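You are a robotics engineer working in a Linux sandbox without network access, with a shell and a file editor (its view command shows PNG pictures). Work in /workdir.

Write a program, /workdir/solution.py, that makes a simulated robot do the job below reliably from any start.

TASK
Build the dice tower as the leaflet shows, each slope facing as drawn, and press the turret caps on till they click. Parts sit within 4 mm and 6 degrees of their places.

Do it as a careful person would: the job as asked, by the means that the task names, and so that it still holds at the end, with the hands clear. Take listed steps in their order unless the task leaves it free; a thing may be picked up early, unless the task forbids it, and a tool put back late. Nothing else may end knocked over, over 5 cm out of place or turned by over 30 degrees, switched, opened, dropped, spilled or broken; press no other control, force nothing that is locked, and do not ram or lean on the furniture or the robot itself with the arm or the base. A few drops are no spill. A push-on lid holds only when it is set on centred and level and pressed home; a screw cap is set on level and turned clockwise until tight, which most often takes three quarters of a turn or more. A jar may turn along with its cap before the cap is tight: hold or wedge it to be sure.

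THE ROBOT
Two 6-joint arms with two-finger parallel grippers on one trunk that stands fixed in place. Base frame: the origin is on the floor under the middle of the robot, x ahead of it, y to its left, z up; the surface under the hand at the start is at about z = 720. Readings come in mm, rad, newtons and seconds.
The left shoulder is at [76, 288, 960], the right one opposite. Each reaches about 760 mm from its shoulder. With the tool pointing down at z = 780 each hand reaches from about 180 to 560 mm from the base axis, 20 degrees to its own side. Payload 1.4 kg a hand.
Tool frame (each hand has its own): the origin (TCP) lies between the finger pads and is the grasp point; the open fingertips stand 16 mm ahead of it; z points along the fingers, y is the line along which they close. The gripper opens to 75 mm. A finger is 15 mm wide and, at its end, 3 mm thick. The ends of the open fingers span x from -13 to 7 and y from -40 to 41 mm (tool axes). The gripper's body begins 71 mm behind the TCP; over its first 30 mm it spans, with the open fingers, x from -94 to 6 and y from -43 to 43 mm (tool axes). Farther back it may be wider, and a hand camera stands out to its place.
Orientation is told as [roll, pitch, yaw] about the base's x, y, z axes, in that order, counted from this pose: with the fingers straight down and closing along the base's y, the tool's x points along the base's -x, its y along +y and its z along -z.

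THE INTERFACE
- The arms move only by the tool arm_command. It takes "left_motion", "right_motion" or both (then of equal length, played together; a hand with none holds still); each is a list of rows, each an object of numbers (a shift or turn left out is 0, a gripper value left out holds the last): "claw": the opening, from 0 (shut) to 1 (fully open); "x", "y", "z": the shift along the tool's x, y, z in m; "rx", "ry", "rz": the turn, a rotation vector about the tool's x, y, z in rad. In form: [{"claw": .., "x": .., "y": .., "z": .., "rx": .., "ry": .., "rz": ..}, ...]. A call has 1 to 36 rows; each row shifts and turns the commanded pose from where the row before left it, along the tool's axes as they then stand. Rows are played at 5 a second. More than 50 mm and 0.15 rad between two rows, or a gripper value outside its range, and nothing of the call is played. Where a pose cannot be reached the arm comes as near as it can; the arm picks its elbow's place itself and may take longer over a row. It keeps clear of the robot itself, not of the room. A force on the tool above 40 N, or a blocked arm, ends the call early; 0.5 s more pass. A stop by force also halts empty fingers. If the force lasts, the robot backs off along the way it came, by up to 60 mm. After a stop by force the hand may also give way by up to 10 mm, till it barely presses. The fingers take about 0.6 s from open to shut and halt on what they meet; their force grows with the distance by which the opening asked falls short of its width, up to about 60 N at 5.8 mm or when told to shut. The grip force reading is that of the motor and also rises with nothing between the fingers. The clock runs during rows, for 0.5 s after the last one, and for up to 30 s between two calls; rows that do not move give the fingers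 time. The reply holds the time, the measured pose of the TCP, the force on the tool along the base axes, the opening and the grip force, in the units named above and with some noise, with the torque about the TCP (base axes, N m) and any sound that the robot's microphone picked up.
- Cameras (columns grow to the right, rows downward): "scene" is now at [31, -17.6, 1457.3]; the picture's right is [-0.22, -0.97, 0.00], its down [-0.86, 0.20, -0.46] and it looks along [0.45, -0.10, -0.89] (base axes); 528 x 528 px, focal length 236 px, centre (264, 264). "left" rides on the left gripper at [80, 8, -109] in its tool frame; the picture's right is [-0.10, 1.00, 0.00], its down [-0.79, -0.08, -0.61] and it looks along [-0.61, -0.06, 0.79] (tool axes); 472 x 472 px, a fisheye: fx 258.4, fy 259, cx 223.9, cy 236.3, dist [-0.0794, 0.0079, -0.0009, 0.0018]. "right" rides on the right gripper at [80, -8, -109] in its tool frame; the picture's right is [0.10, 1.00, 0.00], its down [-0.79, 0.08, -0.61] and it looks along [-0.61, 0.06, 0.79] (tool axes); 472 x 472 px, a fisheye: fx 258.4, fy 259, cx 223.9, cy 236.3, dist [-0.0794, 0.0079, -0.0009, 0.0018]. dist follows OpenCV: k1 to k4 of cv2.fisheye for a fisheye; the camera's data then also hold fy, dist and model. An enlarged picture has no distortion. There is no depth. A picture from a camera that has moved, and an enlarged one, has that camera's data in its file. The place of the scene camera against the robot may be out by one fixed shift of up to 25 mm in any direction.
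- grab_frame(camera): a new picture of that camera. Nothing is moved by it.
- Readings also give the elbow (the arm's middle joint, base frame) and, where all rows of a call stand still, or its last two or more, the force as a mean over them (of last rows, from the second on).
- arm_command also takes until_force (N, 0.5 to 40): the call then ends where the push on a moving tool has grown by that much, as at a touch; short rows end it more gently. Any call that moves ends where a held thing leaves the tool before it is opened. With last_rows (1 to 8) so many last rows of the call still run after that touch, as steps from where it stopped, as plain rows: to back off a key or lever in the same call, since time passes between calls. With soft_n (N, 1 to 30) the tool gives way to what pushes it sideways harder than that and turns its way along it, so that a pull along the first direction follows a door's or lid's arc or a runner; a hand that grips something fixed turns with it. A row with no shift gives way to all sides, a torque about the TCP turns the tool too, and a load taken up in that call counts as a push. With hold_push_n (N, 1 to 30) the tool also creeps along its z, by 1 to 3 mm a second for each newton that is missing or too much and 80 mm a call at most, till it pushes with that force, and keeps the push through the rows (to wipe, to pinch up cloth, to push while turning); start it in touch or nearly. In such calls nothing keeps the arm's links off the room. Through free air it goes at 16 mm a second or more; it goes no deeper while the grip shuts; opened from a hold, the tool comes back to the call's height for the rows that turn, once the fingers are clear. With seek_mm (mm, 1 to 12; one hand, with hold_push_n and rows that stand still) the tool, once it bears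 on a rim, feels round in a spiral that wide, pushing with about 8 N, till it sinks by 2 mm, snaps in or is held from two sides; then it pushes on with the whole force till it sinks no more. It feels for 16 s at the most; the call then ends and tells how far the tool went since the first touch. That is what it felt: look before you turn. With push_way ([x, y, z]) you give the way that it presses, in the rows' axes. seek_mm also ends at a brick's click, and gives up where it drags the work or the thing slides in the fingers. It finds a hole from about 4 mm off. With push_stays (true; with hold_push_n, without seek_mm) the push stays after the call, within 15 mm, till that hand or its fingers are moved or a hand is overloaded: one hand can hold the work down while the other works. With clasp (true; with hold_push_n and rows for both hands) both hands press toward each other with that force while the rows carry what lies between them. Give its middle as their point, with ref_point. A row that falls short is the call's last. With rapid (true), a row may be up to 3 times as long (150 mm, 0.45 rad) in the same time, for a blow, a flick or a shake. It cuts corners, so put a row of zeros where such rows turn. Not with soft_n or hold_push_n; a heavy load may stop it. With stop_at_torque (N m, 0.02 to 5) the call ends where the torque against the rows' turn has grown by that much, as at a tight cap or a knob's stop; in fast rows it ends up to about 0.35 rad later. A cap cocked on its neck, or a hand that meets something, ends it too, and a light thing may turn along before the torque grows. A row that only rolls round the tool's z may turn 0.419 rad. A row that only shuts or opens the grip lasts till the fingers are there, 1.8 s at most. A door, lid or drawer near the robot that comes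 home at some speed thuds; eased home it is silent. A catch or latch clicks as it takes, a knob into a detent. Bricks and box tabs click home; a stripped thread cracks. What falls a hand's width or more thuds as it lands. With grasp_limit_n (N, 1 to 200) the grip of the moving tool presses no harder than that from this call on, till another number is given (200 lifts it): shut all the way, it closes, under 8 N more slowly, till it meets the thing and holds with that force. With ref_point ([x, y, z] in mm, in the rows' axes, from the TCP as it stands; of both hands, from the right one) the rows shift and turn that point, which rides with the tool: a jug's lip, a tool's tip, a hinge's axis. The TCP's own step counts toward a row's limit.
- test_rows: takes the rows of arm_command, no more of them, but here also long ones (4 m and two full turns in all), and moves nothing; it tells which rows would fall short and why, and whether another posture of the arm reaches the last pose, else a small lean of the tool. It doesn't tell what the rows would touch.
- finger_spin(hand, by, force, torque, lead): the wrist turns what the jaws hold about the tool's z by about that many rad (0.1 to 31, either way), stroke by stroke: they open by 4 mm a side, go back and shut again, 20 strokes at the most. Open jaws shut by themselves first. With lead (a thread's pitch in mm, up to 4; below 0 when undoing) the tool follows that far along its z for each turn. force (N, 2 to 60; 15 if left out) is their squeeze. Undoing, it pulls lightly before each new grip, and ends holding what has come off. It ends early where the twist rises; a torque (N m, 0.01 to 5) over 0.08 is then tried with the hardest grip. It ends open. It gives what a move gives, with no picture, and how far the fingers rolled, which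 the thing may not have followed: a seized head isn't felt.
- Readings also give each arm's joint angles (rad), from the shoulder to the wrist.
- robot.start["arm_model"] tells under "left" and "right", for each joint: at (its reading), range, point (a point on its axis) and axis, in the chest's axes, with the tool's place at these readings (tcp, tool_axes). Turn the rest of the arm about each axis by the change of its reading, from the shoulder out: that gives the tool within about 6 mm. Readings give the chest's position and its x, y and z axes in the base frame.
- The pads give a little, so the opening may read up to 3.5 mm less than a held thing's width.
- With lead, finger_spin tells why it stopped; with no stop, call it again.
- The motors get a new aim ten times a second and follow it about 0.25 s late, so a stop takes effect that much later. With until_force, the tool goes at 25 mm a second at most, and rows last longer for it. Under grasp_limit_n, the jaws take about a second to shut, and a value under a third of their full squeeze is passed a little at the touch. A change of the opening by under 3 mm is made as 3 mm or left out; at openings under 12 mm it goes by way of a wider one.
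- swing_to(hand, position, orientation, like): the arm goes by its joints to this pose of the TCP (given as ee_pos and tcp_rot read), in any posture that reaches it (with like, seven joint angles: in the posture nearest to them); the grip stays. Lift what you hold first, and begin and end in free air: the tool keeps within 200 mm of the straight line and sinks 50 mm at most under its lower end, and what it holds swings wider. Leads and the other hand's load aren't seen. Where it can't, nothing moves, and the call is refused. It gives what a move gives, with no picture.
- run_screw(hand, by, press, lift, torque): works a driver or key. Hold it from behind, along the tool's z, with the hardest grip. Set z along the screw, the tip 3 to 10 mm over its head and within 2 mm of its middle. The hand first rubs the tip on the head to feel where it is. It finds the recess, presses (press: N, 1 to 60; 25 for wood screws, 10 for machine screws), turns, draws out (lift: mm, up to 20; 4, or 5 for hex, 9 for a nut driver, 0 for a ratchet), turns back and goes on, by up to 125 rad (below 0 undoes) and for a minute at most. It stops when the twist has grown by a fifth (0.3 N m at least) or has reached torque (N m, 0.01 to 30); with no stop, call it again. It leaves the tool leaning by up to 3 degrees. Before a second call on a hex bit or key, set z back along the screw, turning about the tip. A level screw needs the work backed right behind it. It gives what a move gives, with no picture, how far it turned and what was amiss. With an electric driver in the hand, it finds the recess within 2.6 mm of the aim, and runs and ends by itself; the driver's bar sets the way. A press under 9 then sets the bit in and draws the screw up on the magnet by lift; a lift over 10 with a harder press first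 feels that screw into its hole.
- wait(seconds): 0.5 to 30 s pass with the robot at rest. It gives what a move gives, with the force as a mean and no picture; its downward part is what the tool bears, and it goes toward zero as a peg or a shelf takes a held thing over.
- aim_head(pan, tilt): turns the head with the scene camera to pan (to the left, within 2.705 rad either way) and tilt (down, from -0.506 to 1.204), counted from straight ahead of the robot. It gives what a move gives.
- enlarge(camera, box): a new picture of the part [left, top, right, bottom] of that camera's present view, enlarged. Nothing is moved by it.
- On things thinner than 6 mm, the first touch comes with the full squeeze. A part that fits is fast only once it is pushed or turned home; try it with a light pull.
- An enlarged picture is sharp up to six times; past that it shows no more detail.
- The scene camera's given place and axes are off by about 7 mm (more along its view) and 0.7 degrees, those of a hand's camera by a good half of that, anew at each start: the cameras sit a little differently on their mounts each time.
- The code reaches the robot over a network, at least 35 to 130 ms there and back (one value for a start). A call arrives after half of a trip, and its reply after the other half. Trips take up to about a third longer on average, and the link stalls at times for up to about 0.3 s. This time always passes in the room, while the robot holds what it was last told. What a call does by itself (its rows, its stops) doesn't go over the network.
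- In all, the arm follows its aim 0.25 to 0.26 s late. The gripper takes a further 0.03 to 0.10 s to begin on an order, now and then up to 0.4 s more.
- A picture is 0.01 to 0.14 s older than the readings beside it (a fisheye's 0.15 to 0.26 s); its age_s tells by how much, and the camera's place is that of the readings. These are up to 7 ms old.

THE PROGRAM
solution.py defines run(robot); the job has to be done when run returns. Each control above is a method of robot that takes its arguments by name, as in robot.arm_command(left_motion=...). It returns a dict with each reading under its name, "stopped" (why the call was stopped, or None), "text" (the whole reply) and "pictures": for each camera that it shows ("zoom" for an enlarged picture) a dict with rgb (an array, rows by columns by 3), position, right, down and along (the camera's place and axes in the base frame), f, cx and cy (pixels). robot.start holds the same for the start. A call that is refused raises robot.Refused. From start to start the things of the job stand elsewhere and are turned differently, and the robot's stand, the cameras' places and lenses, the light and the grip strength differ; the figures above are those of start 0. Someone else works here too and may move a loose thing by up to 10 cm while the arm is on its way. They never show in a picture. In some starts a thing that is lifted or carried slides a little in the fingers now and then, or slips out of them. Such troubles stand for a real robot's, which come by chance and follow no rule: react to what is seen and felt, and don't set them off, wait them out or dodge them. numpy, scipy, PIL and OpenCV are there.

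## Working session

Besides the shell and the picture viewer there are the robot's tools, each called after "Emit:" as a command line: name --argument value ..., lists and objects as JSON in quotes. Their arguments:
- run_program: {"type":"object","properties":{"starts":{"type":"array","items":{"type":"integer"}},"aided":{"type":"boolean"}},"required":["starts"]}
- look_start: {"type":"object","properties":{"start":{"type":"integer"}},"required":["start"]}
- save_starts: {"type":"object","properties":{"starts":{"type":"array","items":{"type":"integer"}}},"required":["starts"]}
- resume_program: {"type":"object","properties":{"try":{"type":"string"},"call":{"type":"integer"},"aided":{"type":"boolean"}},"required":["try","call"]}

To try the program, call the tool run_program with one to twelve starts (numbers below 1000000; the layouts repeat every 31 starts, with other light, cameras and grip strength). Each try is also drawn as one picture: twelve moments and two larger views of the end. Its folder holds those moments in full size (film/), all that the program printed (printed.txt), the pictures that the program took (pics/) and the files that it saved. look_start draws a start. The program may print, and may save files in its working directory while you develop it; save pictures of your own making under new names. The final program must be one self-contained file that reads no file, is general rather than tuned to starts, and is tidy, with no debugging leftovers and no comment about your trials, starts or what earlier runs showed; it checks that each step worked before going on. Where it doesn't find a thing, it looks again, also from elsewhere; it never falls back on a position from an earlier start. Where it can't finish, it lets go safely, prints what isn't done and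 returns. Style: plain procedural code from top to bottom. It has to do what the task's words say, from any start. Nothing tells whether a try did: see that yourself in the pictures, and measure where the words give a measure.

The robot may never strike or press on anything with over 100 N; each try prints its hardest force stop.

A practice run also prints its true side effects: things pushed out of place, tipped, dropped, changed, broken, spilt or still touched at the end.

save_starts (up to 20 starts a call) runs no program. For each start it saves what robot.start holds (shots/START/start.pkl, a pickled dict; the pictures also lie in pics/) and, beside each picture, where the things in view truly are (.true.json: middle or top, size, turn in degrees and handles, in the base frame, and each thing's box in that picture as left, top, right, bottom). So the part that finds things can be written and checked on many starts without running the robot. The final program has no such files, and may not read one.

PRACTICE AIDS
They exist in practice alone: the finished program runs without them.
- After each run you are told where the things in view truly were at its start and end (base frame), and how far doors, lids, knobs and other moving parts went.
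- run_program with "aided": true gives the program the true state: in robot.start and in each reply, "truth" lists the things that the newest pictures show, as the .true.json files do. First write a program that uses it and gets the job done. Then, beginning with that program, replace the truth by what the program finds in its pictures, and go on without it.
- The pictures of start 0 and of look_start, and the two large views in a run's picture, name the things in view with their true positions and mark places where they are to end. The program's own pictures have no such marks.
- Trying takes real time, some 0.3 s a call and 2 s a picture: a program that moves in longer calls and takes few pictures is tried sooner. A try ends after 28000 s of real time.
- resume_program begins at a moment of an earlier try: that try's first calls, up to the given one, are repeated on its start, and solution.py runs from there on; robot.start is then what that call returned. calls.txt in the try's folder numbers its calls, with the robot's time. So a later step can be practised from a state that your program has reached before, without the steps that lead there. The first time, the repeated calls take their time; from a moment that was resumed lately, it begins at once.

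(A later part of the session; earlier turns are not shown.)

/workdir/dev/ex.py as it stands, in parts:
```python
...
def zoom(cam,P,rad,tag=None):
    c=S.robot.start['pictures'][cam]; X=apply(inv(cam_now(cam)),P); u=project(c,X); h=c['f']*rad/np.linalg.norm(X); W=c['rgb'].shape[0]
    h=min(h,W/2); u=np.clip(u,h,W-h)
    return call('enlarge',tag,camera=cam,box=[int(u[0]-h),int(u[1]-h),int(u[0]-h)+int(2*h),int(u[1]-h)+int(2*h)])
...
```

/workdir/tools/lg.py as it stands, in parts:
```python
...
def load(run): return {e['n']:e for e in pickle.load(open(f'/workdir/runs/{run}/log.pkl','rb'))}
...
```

Emit:
run_program --starts '[133,134,135,136,137,138]'

```text
start 133: the program ran to its end; ended at 2112 s after 1142 calls; force stops 0; side effects: none; picture: runs/054_start133/film.png
truly, at the start (base frame, mm): dice tower base middle [539.0, 28.0, 792.0], turned 168.0 degrees; dice ramp middle [580.0, 504.0, 742.0], turned -74.0 degrees; dice chute middle [336.0, 35.0, 742.0], turned 39.0 degrees; dice chute middle [315.0, 375.0, 750.0], turned -140.0 degrees; corner post middle [337.0, -235.0, 813.0], turned -85.0 degrees; corner post middle [342.0, -290.0, 813.0], turned -85.0 degrees; corner post middle [347.0, -345.0, 813.0], turned -85.0 degrees; corner post middle [352.0, -400.0, 813.0], turned -85.0 degrees; wall panel middle [516.0, -219.0, 794.0], turned 5.0 degrees; wall panel middle [526.0, -329.0, 794.0], turned 5.0 degrees; gate panel middle [531.0, -383.0, 794.0], turned 5.0 degrees; window panel middle [521.0, -274.0, 794.0], turned 5.0 degrees; tower crown middle [510.0, 240.0, 741.0], turned -90.0 degrees; end fence middle [405.0, -269.0, 745.0], turned -85.0 degrees; turret cap middle [386.0, 187.0, 739.0], turned 87.0 degrees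; turret cap middle [427.0, 343.0, 739.0], turned 97.0 degrees
truly, at the end (base frame, mm): dice tower base middle [439.0, -67.0, 792.0], turned -11.0 degrees; dice ramp middle [379.0, -56.0, 765.0], turned -10.0 degrees; dice chute middle [379.0, -56.0, 853.0], turned -11.0 degrees; dice chute middle [379.0, -56.0, 809.0], turned 169.0 degrees; corner post middle [431.0, -20.0, 813.0], turned -101.0 degrees; corner post middle [343.0, -3.0, 813.0], turned -11.0 degrees; corner post middle [326.0, -92.0, 813.0], turned 79.0 degrees; wall panel middle [387.0, -12.0, 809.0], turned -11.0 degrees; wall panel middle [334.0, -47.0, 809.0], turned 79.0 degrees; gate panel middle [422.0, -64.0, 809.0], turned 79.0 degrees; window panel middle [370.0, -101.0, 809.0], turned -11.0 degrees; tower crown middle [379.0, -56.0, 891.0], turned -101.0 degrees; end fence middle [550.0, -89.0, 745.0], turned -101.0 degrees; turret cap middle [414.0, -109.0, 904.0], turned 164.0 degrees; turret cap middle [343.0, -3.0, 904.0], turned -169.0 degrees; turret cap middle [431.0, -20.0, 904.0], turned -134.0 degrees
Trying again: the left arm did not get there (stopped in row 22 (left hand): the held thing left the tool; the commanded pose is now the measured one).
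The tower is built.

start 134: the program ran to its end; ended at 2020 s after 1125 calls; force stops 0; side effects: none; picture: runs/054_start134/film.png
truly, at the start (base frame, mm): dice tower base middle [583.0, -122.0, 792.0], turned -84.0 degrees; dice ramp middle [373.0, 223.0, 750.0], turned 110.0 degrees; dice chute middle [416.0, 346.0, 747.0], turned -128.0 degrees; dice chute middle [623.0, 217.0, 747.0], turned 80.0 degrees; corner post middle [367.0, -344.0, 813.0], turned -101.0 degrees; corner post middle [357.0, -398.0, 813.0], turned -101.0 degrees; corner post middle [346.0, -452.0, 813.0], turned -101.0 degrees; corner post middle [336.0, -506.0, 813.0], turned -101.0 degrees; wall panel middle [544.0, -378.0, 794.0], turned -11.0 degrees; wall panel middle [523.0, -486.0, 794.0], turned -11.0 degrees; gate panel middle [513.0, -540.0, 794.0], turned -11.0 degrees; window panel middle [533.0, -432.0, 794.0], turned -11.0 degrees; tower crown middle [391.0, -40.0, 733.0], turned 19.0 degrees; end fence middle [423.0, -396.0, 745.0], turned -101.0 degrees; turret cap middle [507.0, 23.0, 728.0], turned -175.0 degrees; turret cap middle [442.0, 139.0, 739.0], turned 84.0 degrees
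truly, at the end (base frame, mm): dice tower base middle [434.0, -86.0, 792.0], turned -13.0 degrees; dice ramp middle [374.0, -73.0, 765.0], turned -12.0 degrees; dice chute middle [374.0, -73.0, 853.0], turned -12.0 degrees; dice chute middle [374.0, -72.0, 809.0], turned 166.0 degrees; corner post middle [428.0, -39.0, 813.0], turned -14.0 degrees; corner post middle [340.0, -19.0, 813.0], turned -13.0 degrees; corner post middle [320.0, -107.0, 813.0], turned 76.0 degrees; wall panel middle [384.0, -29.0, 809.0], turned -13.0 degrees; wall panel middle [330.0, -62.0, 809.0], turned 77.0 degrees; gate panel middle [417.0, -83.0, 809.0], turned 77.0 degrees; window panel middle [364.0, -116.0, 809.0], turned -13.0 degrees; tower crown middle [374.0, -73.0, 891.0], turned -103.0 degrees; end fence middle [544.0, -112.0, 745.0], turned 77.0 degrees; turret cap middle [340.0, -19.0, 904.0], turned -52.0 degrees; turret cap middle [428.0, -39.0, 904.0], turned 96.0 degrees; turret cap middle [320.0, -107.0, 904.0], turned 2.0 degrees
Trying again: no way to take the crown.
The tower is built.

start 135: the program ran to its end; ended at 1956 s after 1014 calls; force stops 0; side effects: none; picture: runs/054_start135/film.png
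truly, at the start (base frame, mm): dice tower base middle [550.0, -40.0, 792.0], turned -16.0 degrees; dice ramp middle [348.0, 59.0, 742.0], turned 57.0 degrees; dice chute middle [340.0, 443.0, 747.0], turned 70.0 degrees; dice chute middle [368.0, 343.0, 750.0], turned -115.0 degrees; corner post middle [363.0, -229.0, 813.0], turned -101.0 degrees; corner post middle [352.0, -283.0, 813.0], turned -101.0 degrees; corner post middle [342.0, -337.0, 813.0], turned -101.0 degrees; corner post middle [331.0, -391.0, 813.0], turned -101.0 degrees; wall panel middle [540.0, -264.0, 794.0], turned -11.0 degrees; wall panel middle [518.0, -372.0, 794.0], turned -11.0 degrees; gate panel middle [508.0, -426.0, 794.0], turned -11.0 degrees; window panel middle [529.0, -318.0, 794.0], turned -11.0 degrees; tower crown middle [491.0, 176.0, 741.0], turned 79.0 degrees; end fence middle [419.0, -281.0, 745.0], turned -101.0 degrees; turret cap middle [636.0, 506.0, 731.0], turned 117.0 degrees; turret cap middle [479.0, 321.0, 739.0], turned 136.0 degrees
truly, at the end (base frame, mm): dice tower base middle [450.0, -118.0, 792.0], turned -12.0 degrees; dice ramp middle [390.0, -106.0, 765.0], turned -12.0 degrees; dice chute middle [389.0, -106.0, 853.0], turned -11.0 degrees; dice chute middle [389.0, -105.0, 809.0], turned 168.0 degrees; corner post middle [443.0, -71.0, 813.0], turned -12.0 degrees; corner post middle [354.0, -52.0, 813.0], turned -12.0 degrees; corner post middle [424.0, -159.0, 813.0], turned -102.0 degrees; corner post middle [336.0, -140.0, 813.0], turned 78.0 degrees; wall panel middle [399.0, -61.0, 809.0], turned -12.0 degrees; wall panel middle [345.0, -95.0, 809.0], turned 78.0 degrees; gate panel middle [433.0, -115.0, 809.0], turned 78.0 degrees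; window panel middle [380.0, -150.0, 809.0], turned -13.0 degrees; tower crown middle [390.0, -105.0, 891.0], turned 78.0 degrees; end fence middle [559.0, -141.0, 745.0], turned -102.0 degrees; turret cap middle [336.0, -140.0, 904.0], turned 81.0 degrees; turret cap middle [354.0, -52.0, 904.0], turned 6.0 degrees
Trying again: the cap is not where it was.
The tower is built.

start 136: the program ran to its end; ended at 2114 s after 1111 calls; force stops 0; side effects: none; picture: runs/054_start136/film.png
truly, at the start (base frame, mm): dice tower base middle [482.0, 21.0, 792.0], turned -86.0 degrees; dice ramp middle [504.0, 401.0, 749.0], turned 112.0 degrees; dice chute middle [294.0, 312.0, 750.0], turned -108.0 degrees; dice chute middle [254.0, 93.0, 742.0], turned 26.0 degrees; corner post middle [253.0, -252.0, 813.0], turned -93.0 degrees; corner post middle [250.0, -306.0, 813.0], turned -93.0 degrees; corner post middle [247.0, -361.0, 813.0], turned -95.0 degrees; corner post middle [244.0, -416.0, 813.0], turned -93.0 degrees; wall panel middle [433.0, -261.0, 794.0], turned -3.0 degrees; wall panel middle [427.0, -371.0, 794.0], turned -3.0 degrees; gate panel middle [424.0, -426.0, 794.0], turned -3.0 degrees; window panel middle [430.0, -316.0, 794.0], turned -3.0 degrees; tower crown middle [292.0, -50.0, 733.0], turned -59.0 degrees; end fence middle [316.0, -295.0, 745.0], turned -93.0 degrees; turret cap middle [274.0, 497.0, 731.0], turned 162.0 degrees; turret cap middle [383.0, 302.0, 739.0], turned 77.0 degrees
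truly, at the end (base frame, mm): dice tower base middle [426.0, -86.0, 792.0], turned -14.0 degrees; dice ramp middle [365.0, -70.0, 765.0], turned -13.0 degrees; dice chute middle [366.0, -70.0, 809.0], turned 166.0 degrees; dice chute middle [365.0, -71.0, 853.0], turned -15.0 degrees; corner post middle [420.0, -38.0, 813.0], turned -103.0 degrees; corner post middle [332.0, -16.0, 813.0], turned -13.0 degrees; corner post middle [399.0, -125.0, 813.0], turned -104.0 degrees; corner post middle [311.0, -104.0, 813.0], turned 76.0 degrees; wall panel middle [377.0, -27.0, 809.0], turned -14.0 degrees; wall panel middle [322.0, -60.0, 809.0], turned 76.0 degrees; gate panel middle [410.0, -81.0, 809.0], turned 76.0 degrees; window panel middle [355.0, -115.0, 809.0], turned -14.0 degrees; tower crown middle [365.0, -71.0, 891.0], turned -104.0 degrees; end fence middle [535.0, -112.0, 745.0], turned -104.0 degrees; turret cap middle [333.0, -16.0, 904.0], turned 23.0 degrees; turret cap middle [420.0, -38.0, 904.0], turned 110.0 degrees
Trying again: the chute is not where it was.
The tower is built.

start 137: the program ran to its end; ended at 2653 s after 1375 calls; force stops 0; side effects: none; picture: runs/054_start137/film.png
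truly, at the start (base frame, mm): dice tower base middle [537.0, -74.0, 792.0], turned 69.0 degrees; dice ramp middle [319.0, -153.0, 742.0], turned 80.0 degrees; dice chute middle [373.0, -35.0, 742.0], turned -71.0 degrees; dice chute middle [363.0, 320.0, 750.0], turned 35.0 degrees; corner post middle [296.0, -283.0, 813.0], turned -97.0 degrees; corner post middle [290.0, -338.0, 813.0], turned -97.0 degrees; corner post middle [283.0, -392.0, 813.0], turned -97.0 degrees; corner post middle [276.0, -447.0, 813.0], turned -97.0 degrees; wall panel middle [475.0, -305.0, 794.0], turned -7.0 degrees; wall panel middle [462.0, -414.0, 794.0], turned -7.0 degrees; gate panel middle [455.0, -469.0, 794.0], turned -7.0 degrees; window panel middle [468.0, -360.0, 794.0], turned -7.0 degrees; tower crown middle [558.0, 162.0, 741.0], turned 27.0 degrees; end fence middle [356.0, -331.0, 745.0], turned -97.0 degrees; turret cap middle [268.0, 7.0, 731.0], turned -121.0 degrees; turret cap middle [429.0, 227.0, 739.0], turned -129.0 degrees
truly, at the end (base frame, mm): dice tower base middle [448.0, -97.0, 792.0], turned -11.0 degrees; dice ramp middle [387.0, -85.0, 765.0], turned -10.0 degrees; dice chute middle [387.0, -85.0, 809.0], turned 168.0 degrees; dice chute middle [388.0, -86.0, 853.0], turned -11.0 degrees; corner post middle [440.0, -50.0, 813.0], turned -101.0 degrees; corner post middle [352.0, -32.0, 813.0], turned -11.0 degrees; corner post middle [422.0, -138.0, 813.0], turned -101.0 degrees; corner post middle [335.0, -121.0, 813.0], turned 79.0 degrees; wall panel middle [344.0, -76.0, 809.0], turned 78.0 degrees; wall panel middle [396.0, -41.0, 809.0], turned -12.0 degrees; gate panel middle [431.0, -94.0, 809.0], turned 79.0 degrees; window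 panel middle [378.0, -129.0, 809.0], turned -11.0 degrees; tower crown middle [387.0, -86.0, 891.0], turned -12.0 degrees; end fence middle [558.0, -119.0, 745.0], turned -101.0 degrees; turret cap middle [352.0, -32.0, 904.0], turned 129.0 degrees; turret cap middle [440.0, -50.0, 904.0], turned 22.0 degrees
Trying again: the right arm did not get there (stopped in row 9 (right hand): the held thing left the tool; the commanded pose is now the measured one).
Trying again: the left arm did not get there (stopped in row 7 (left hand): the held thing left the tool; the commanded pose is now the measured one).
Trying again: the left arm did not get there (stopped in row 7 (left hand): the held thing left the tool; the commanded pose is now the measured one).
The tower is built.

start 138: the program ran to its end; ended at 2011 s after 1135 calls; force stops 0; side effects: none; picture: runs/054_start138/film.png
truly, at the start (base frame, mm): dice tower base middle [556.0, -45.0, 792.0], turned 42.0 degrees; dice ramp middle [348.0, -78.0, 742.0], turned 44.0 degrees; dice chute middle [630.0, 309.0, 747.0], turned -104.0 degrees; dice chute middle [338.0, 158.0, 750.0], turned 3.0 degrees; corner post middle [379.0, -274.0, 813.0], turned -102.0 degrees; corner post middle [367.0, -327.0, 813.0], turned -102.0 degrees; corner post middle [355.0, -381.0, 813.0], turned -102.0 degrees; corner post middle [343.0, -435.0, 813.0], turned -102.0 degrees; wall panel middle [555.0, -313.0, 794.0], turned -12.0 degrees; wall panel middle [531.0, -420.0, 794.0], turned -12.0 degrees; gate panel middle [519.0, -474.0, 794.0], turned -12.0 degrees; window panel middle [543.0, -366.0, 794.0], turned -12.0 degrees; tower crown middle [522.0, 198.0, 741.0], turned -90.0 degrees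; end fence middle [434.0, -327.0, 745.0], turned -102.0 degrees; turret cap middle [296.0, 255.0, 731.0], turned 137.0 degrees; turret cap middle [461.0, 301.0, 739.0], turned 107.0 degrees
truly, at the end (base frame, mm): dice tower base middle [454.0, -99.0, 792.0], turned -12.0 degrees; dice ramp middle [393.0, -86.0, 765.0], turned -13.0 degrees; dice chute middle [393.0, -87.0, 853.0], turned -12.0 degrees; dice chute middle [393.0, -86.0, 809.0], turned 167.0 degrees; corner post middle [447.0, -51.0, 814.0], turned -12.0 degrees; corner post middle [358.0, -33.0, 813.0], turned -12.0 degrees; corner post middle [428.0, -140.0, 813.0], turned 168.0 degrees; corner post middle [339.0, -122.0, 814.0], turned 78.0 degrees; wall panel middle [402.0, -43.0, 809.0], turned -12.0 degrees; wall panel middle [349.0, -77.0, 809.0], turned 78.0 degrees; gate panel middle [437.0, -96.0, 809.0], turned 78.0 degrees; window panel middle [384.0, -131.0, 809.0], turned -12.0 degrees; tower crown middle [393.0, -87.0, 891.0], turned -102.0 degrees; end fence middle [564.0, -122.0, 745.0], turned -102.0 degrees; turret cap middle [358.0, -33.0, 904.0], turned 150.0 degrees; turret cap middle [428.0, -140.0, 904.0], turned 81.0 degrees
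The tower is built.
```

```bash
cd /workdir && cmp solution.py /tmp/solution_054.py && echo same && python3 - <<'EOF'
import cv2,glob,os,json,numpy as np
I=[]
for run in ['053_start129','053_start130','053_start132']+['054_start%d'%k for k in range(133,139)]:
    F=sorted(glob.glob(f'/workdir/runs/{run}/pics/*zoom.png'),key=lambda f:int(os.path.basename(f).split('_')[0]))
    f=[f for f in F[-8:] if json.load(open(f[:-3]+'json'))['position'][2]>1380][-1]
    im=cv2.resize(cv2.imread(f),(400,400),interpolation=cv2.INTER_AREA); cv2.putText(im,run,(5,20),0,0.6,(0,255,255),2); I.append(im)
cv2.imwrite('/tmp/ends54.png',np.vstack([np.hstack(I[k:k+3]) for k in (0,3,6)]))
EOF
```

```text
same
```

View /tmp/ends54.png

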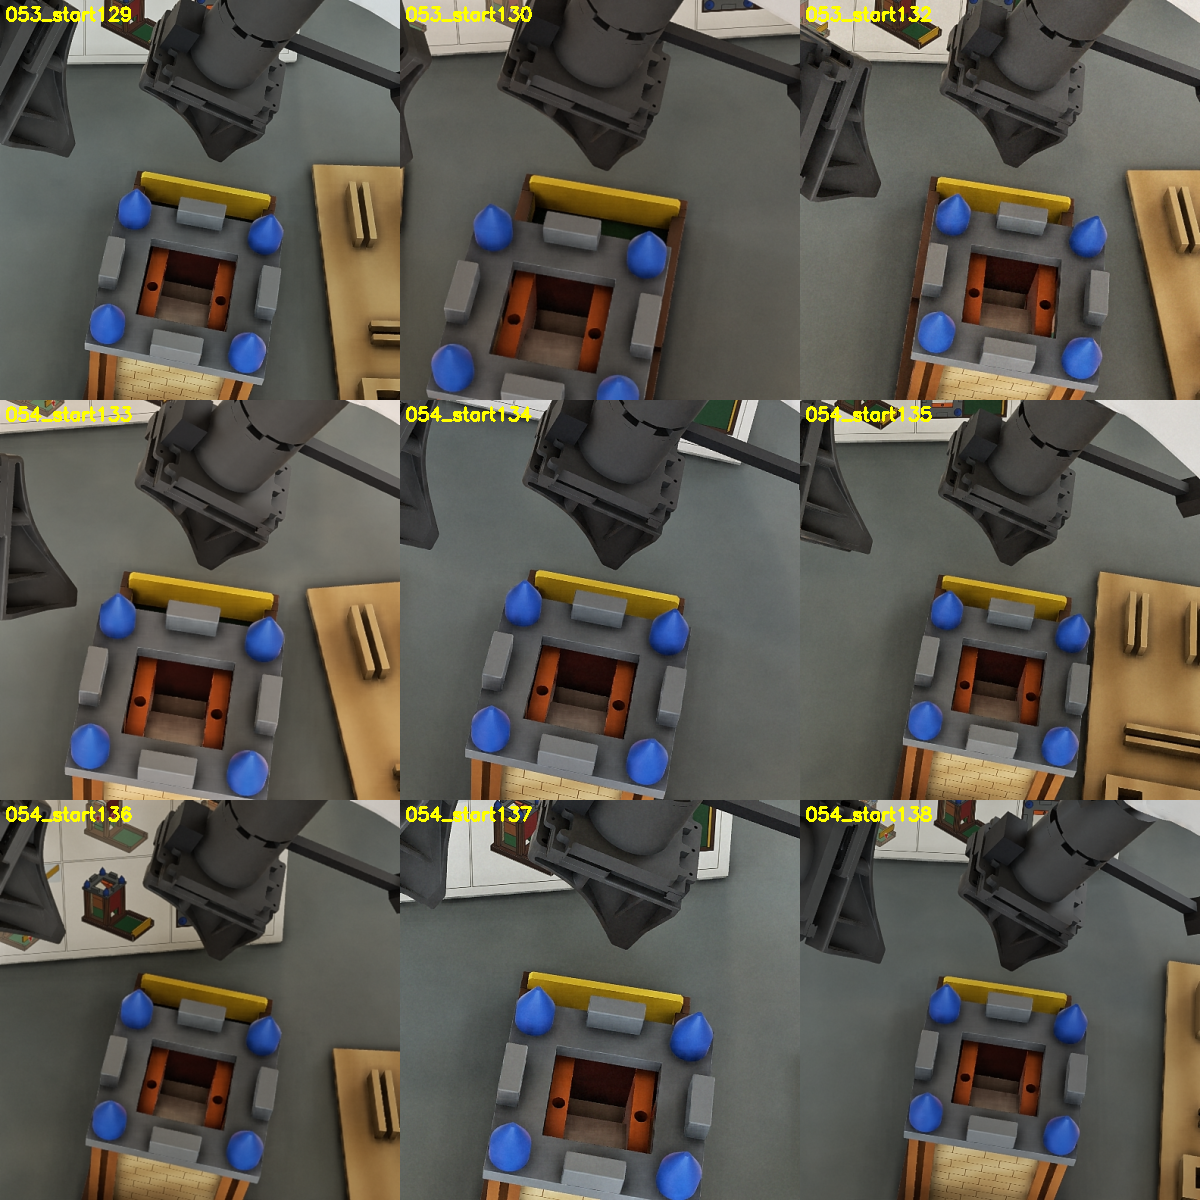

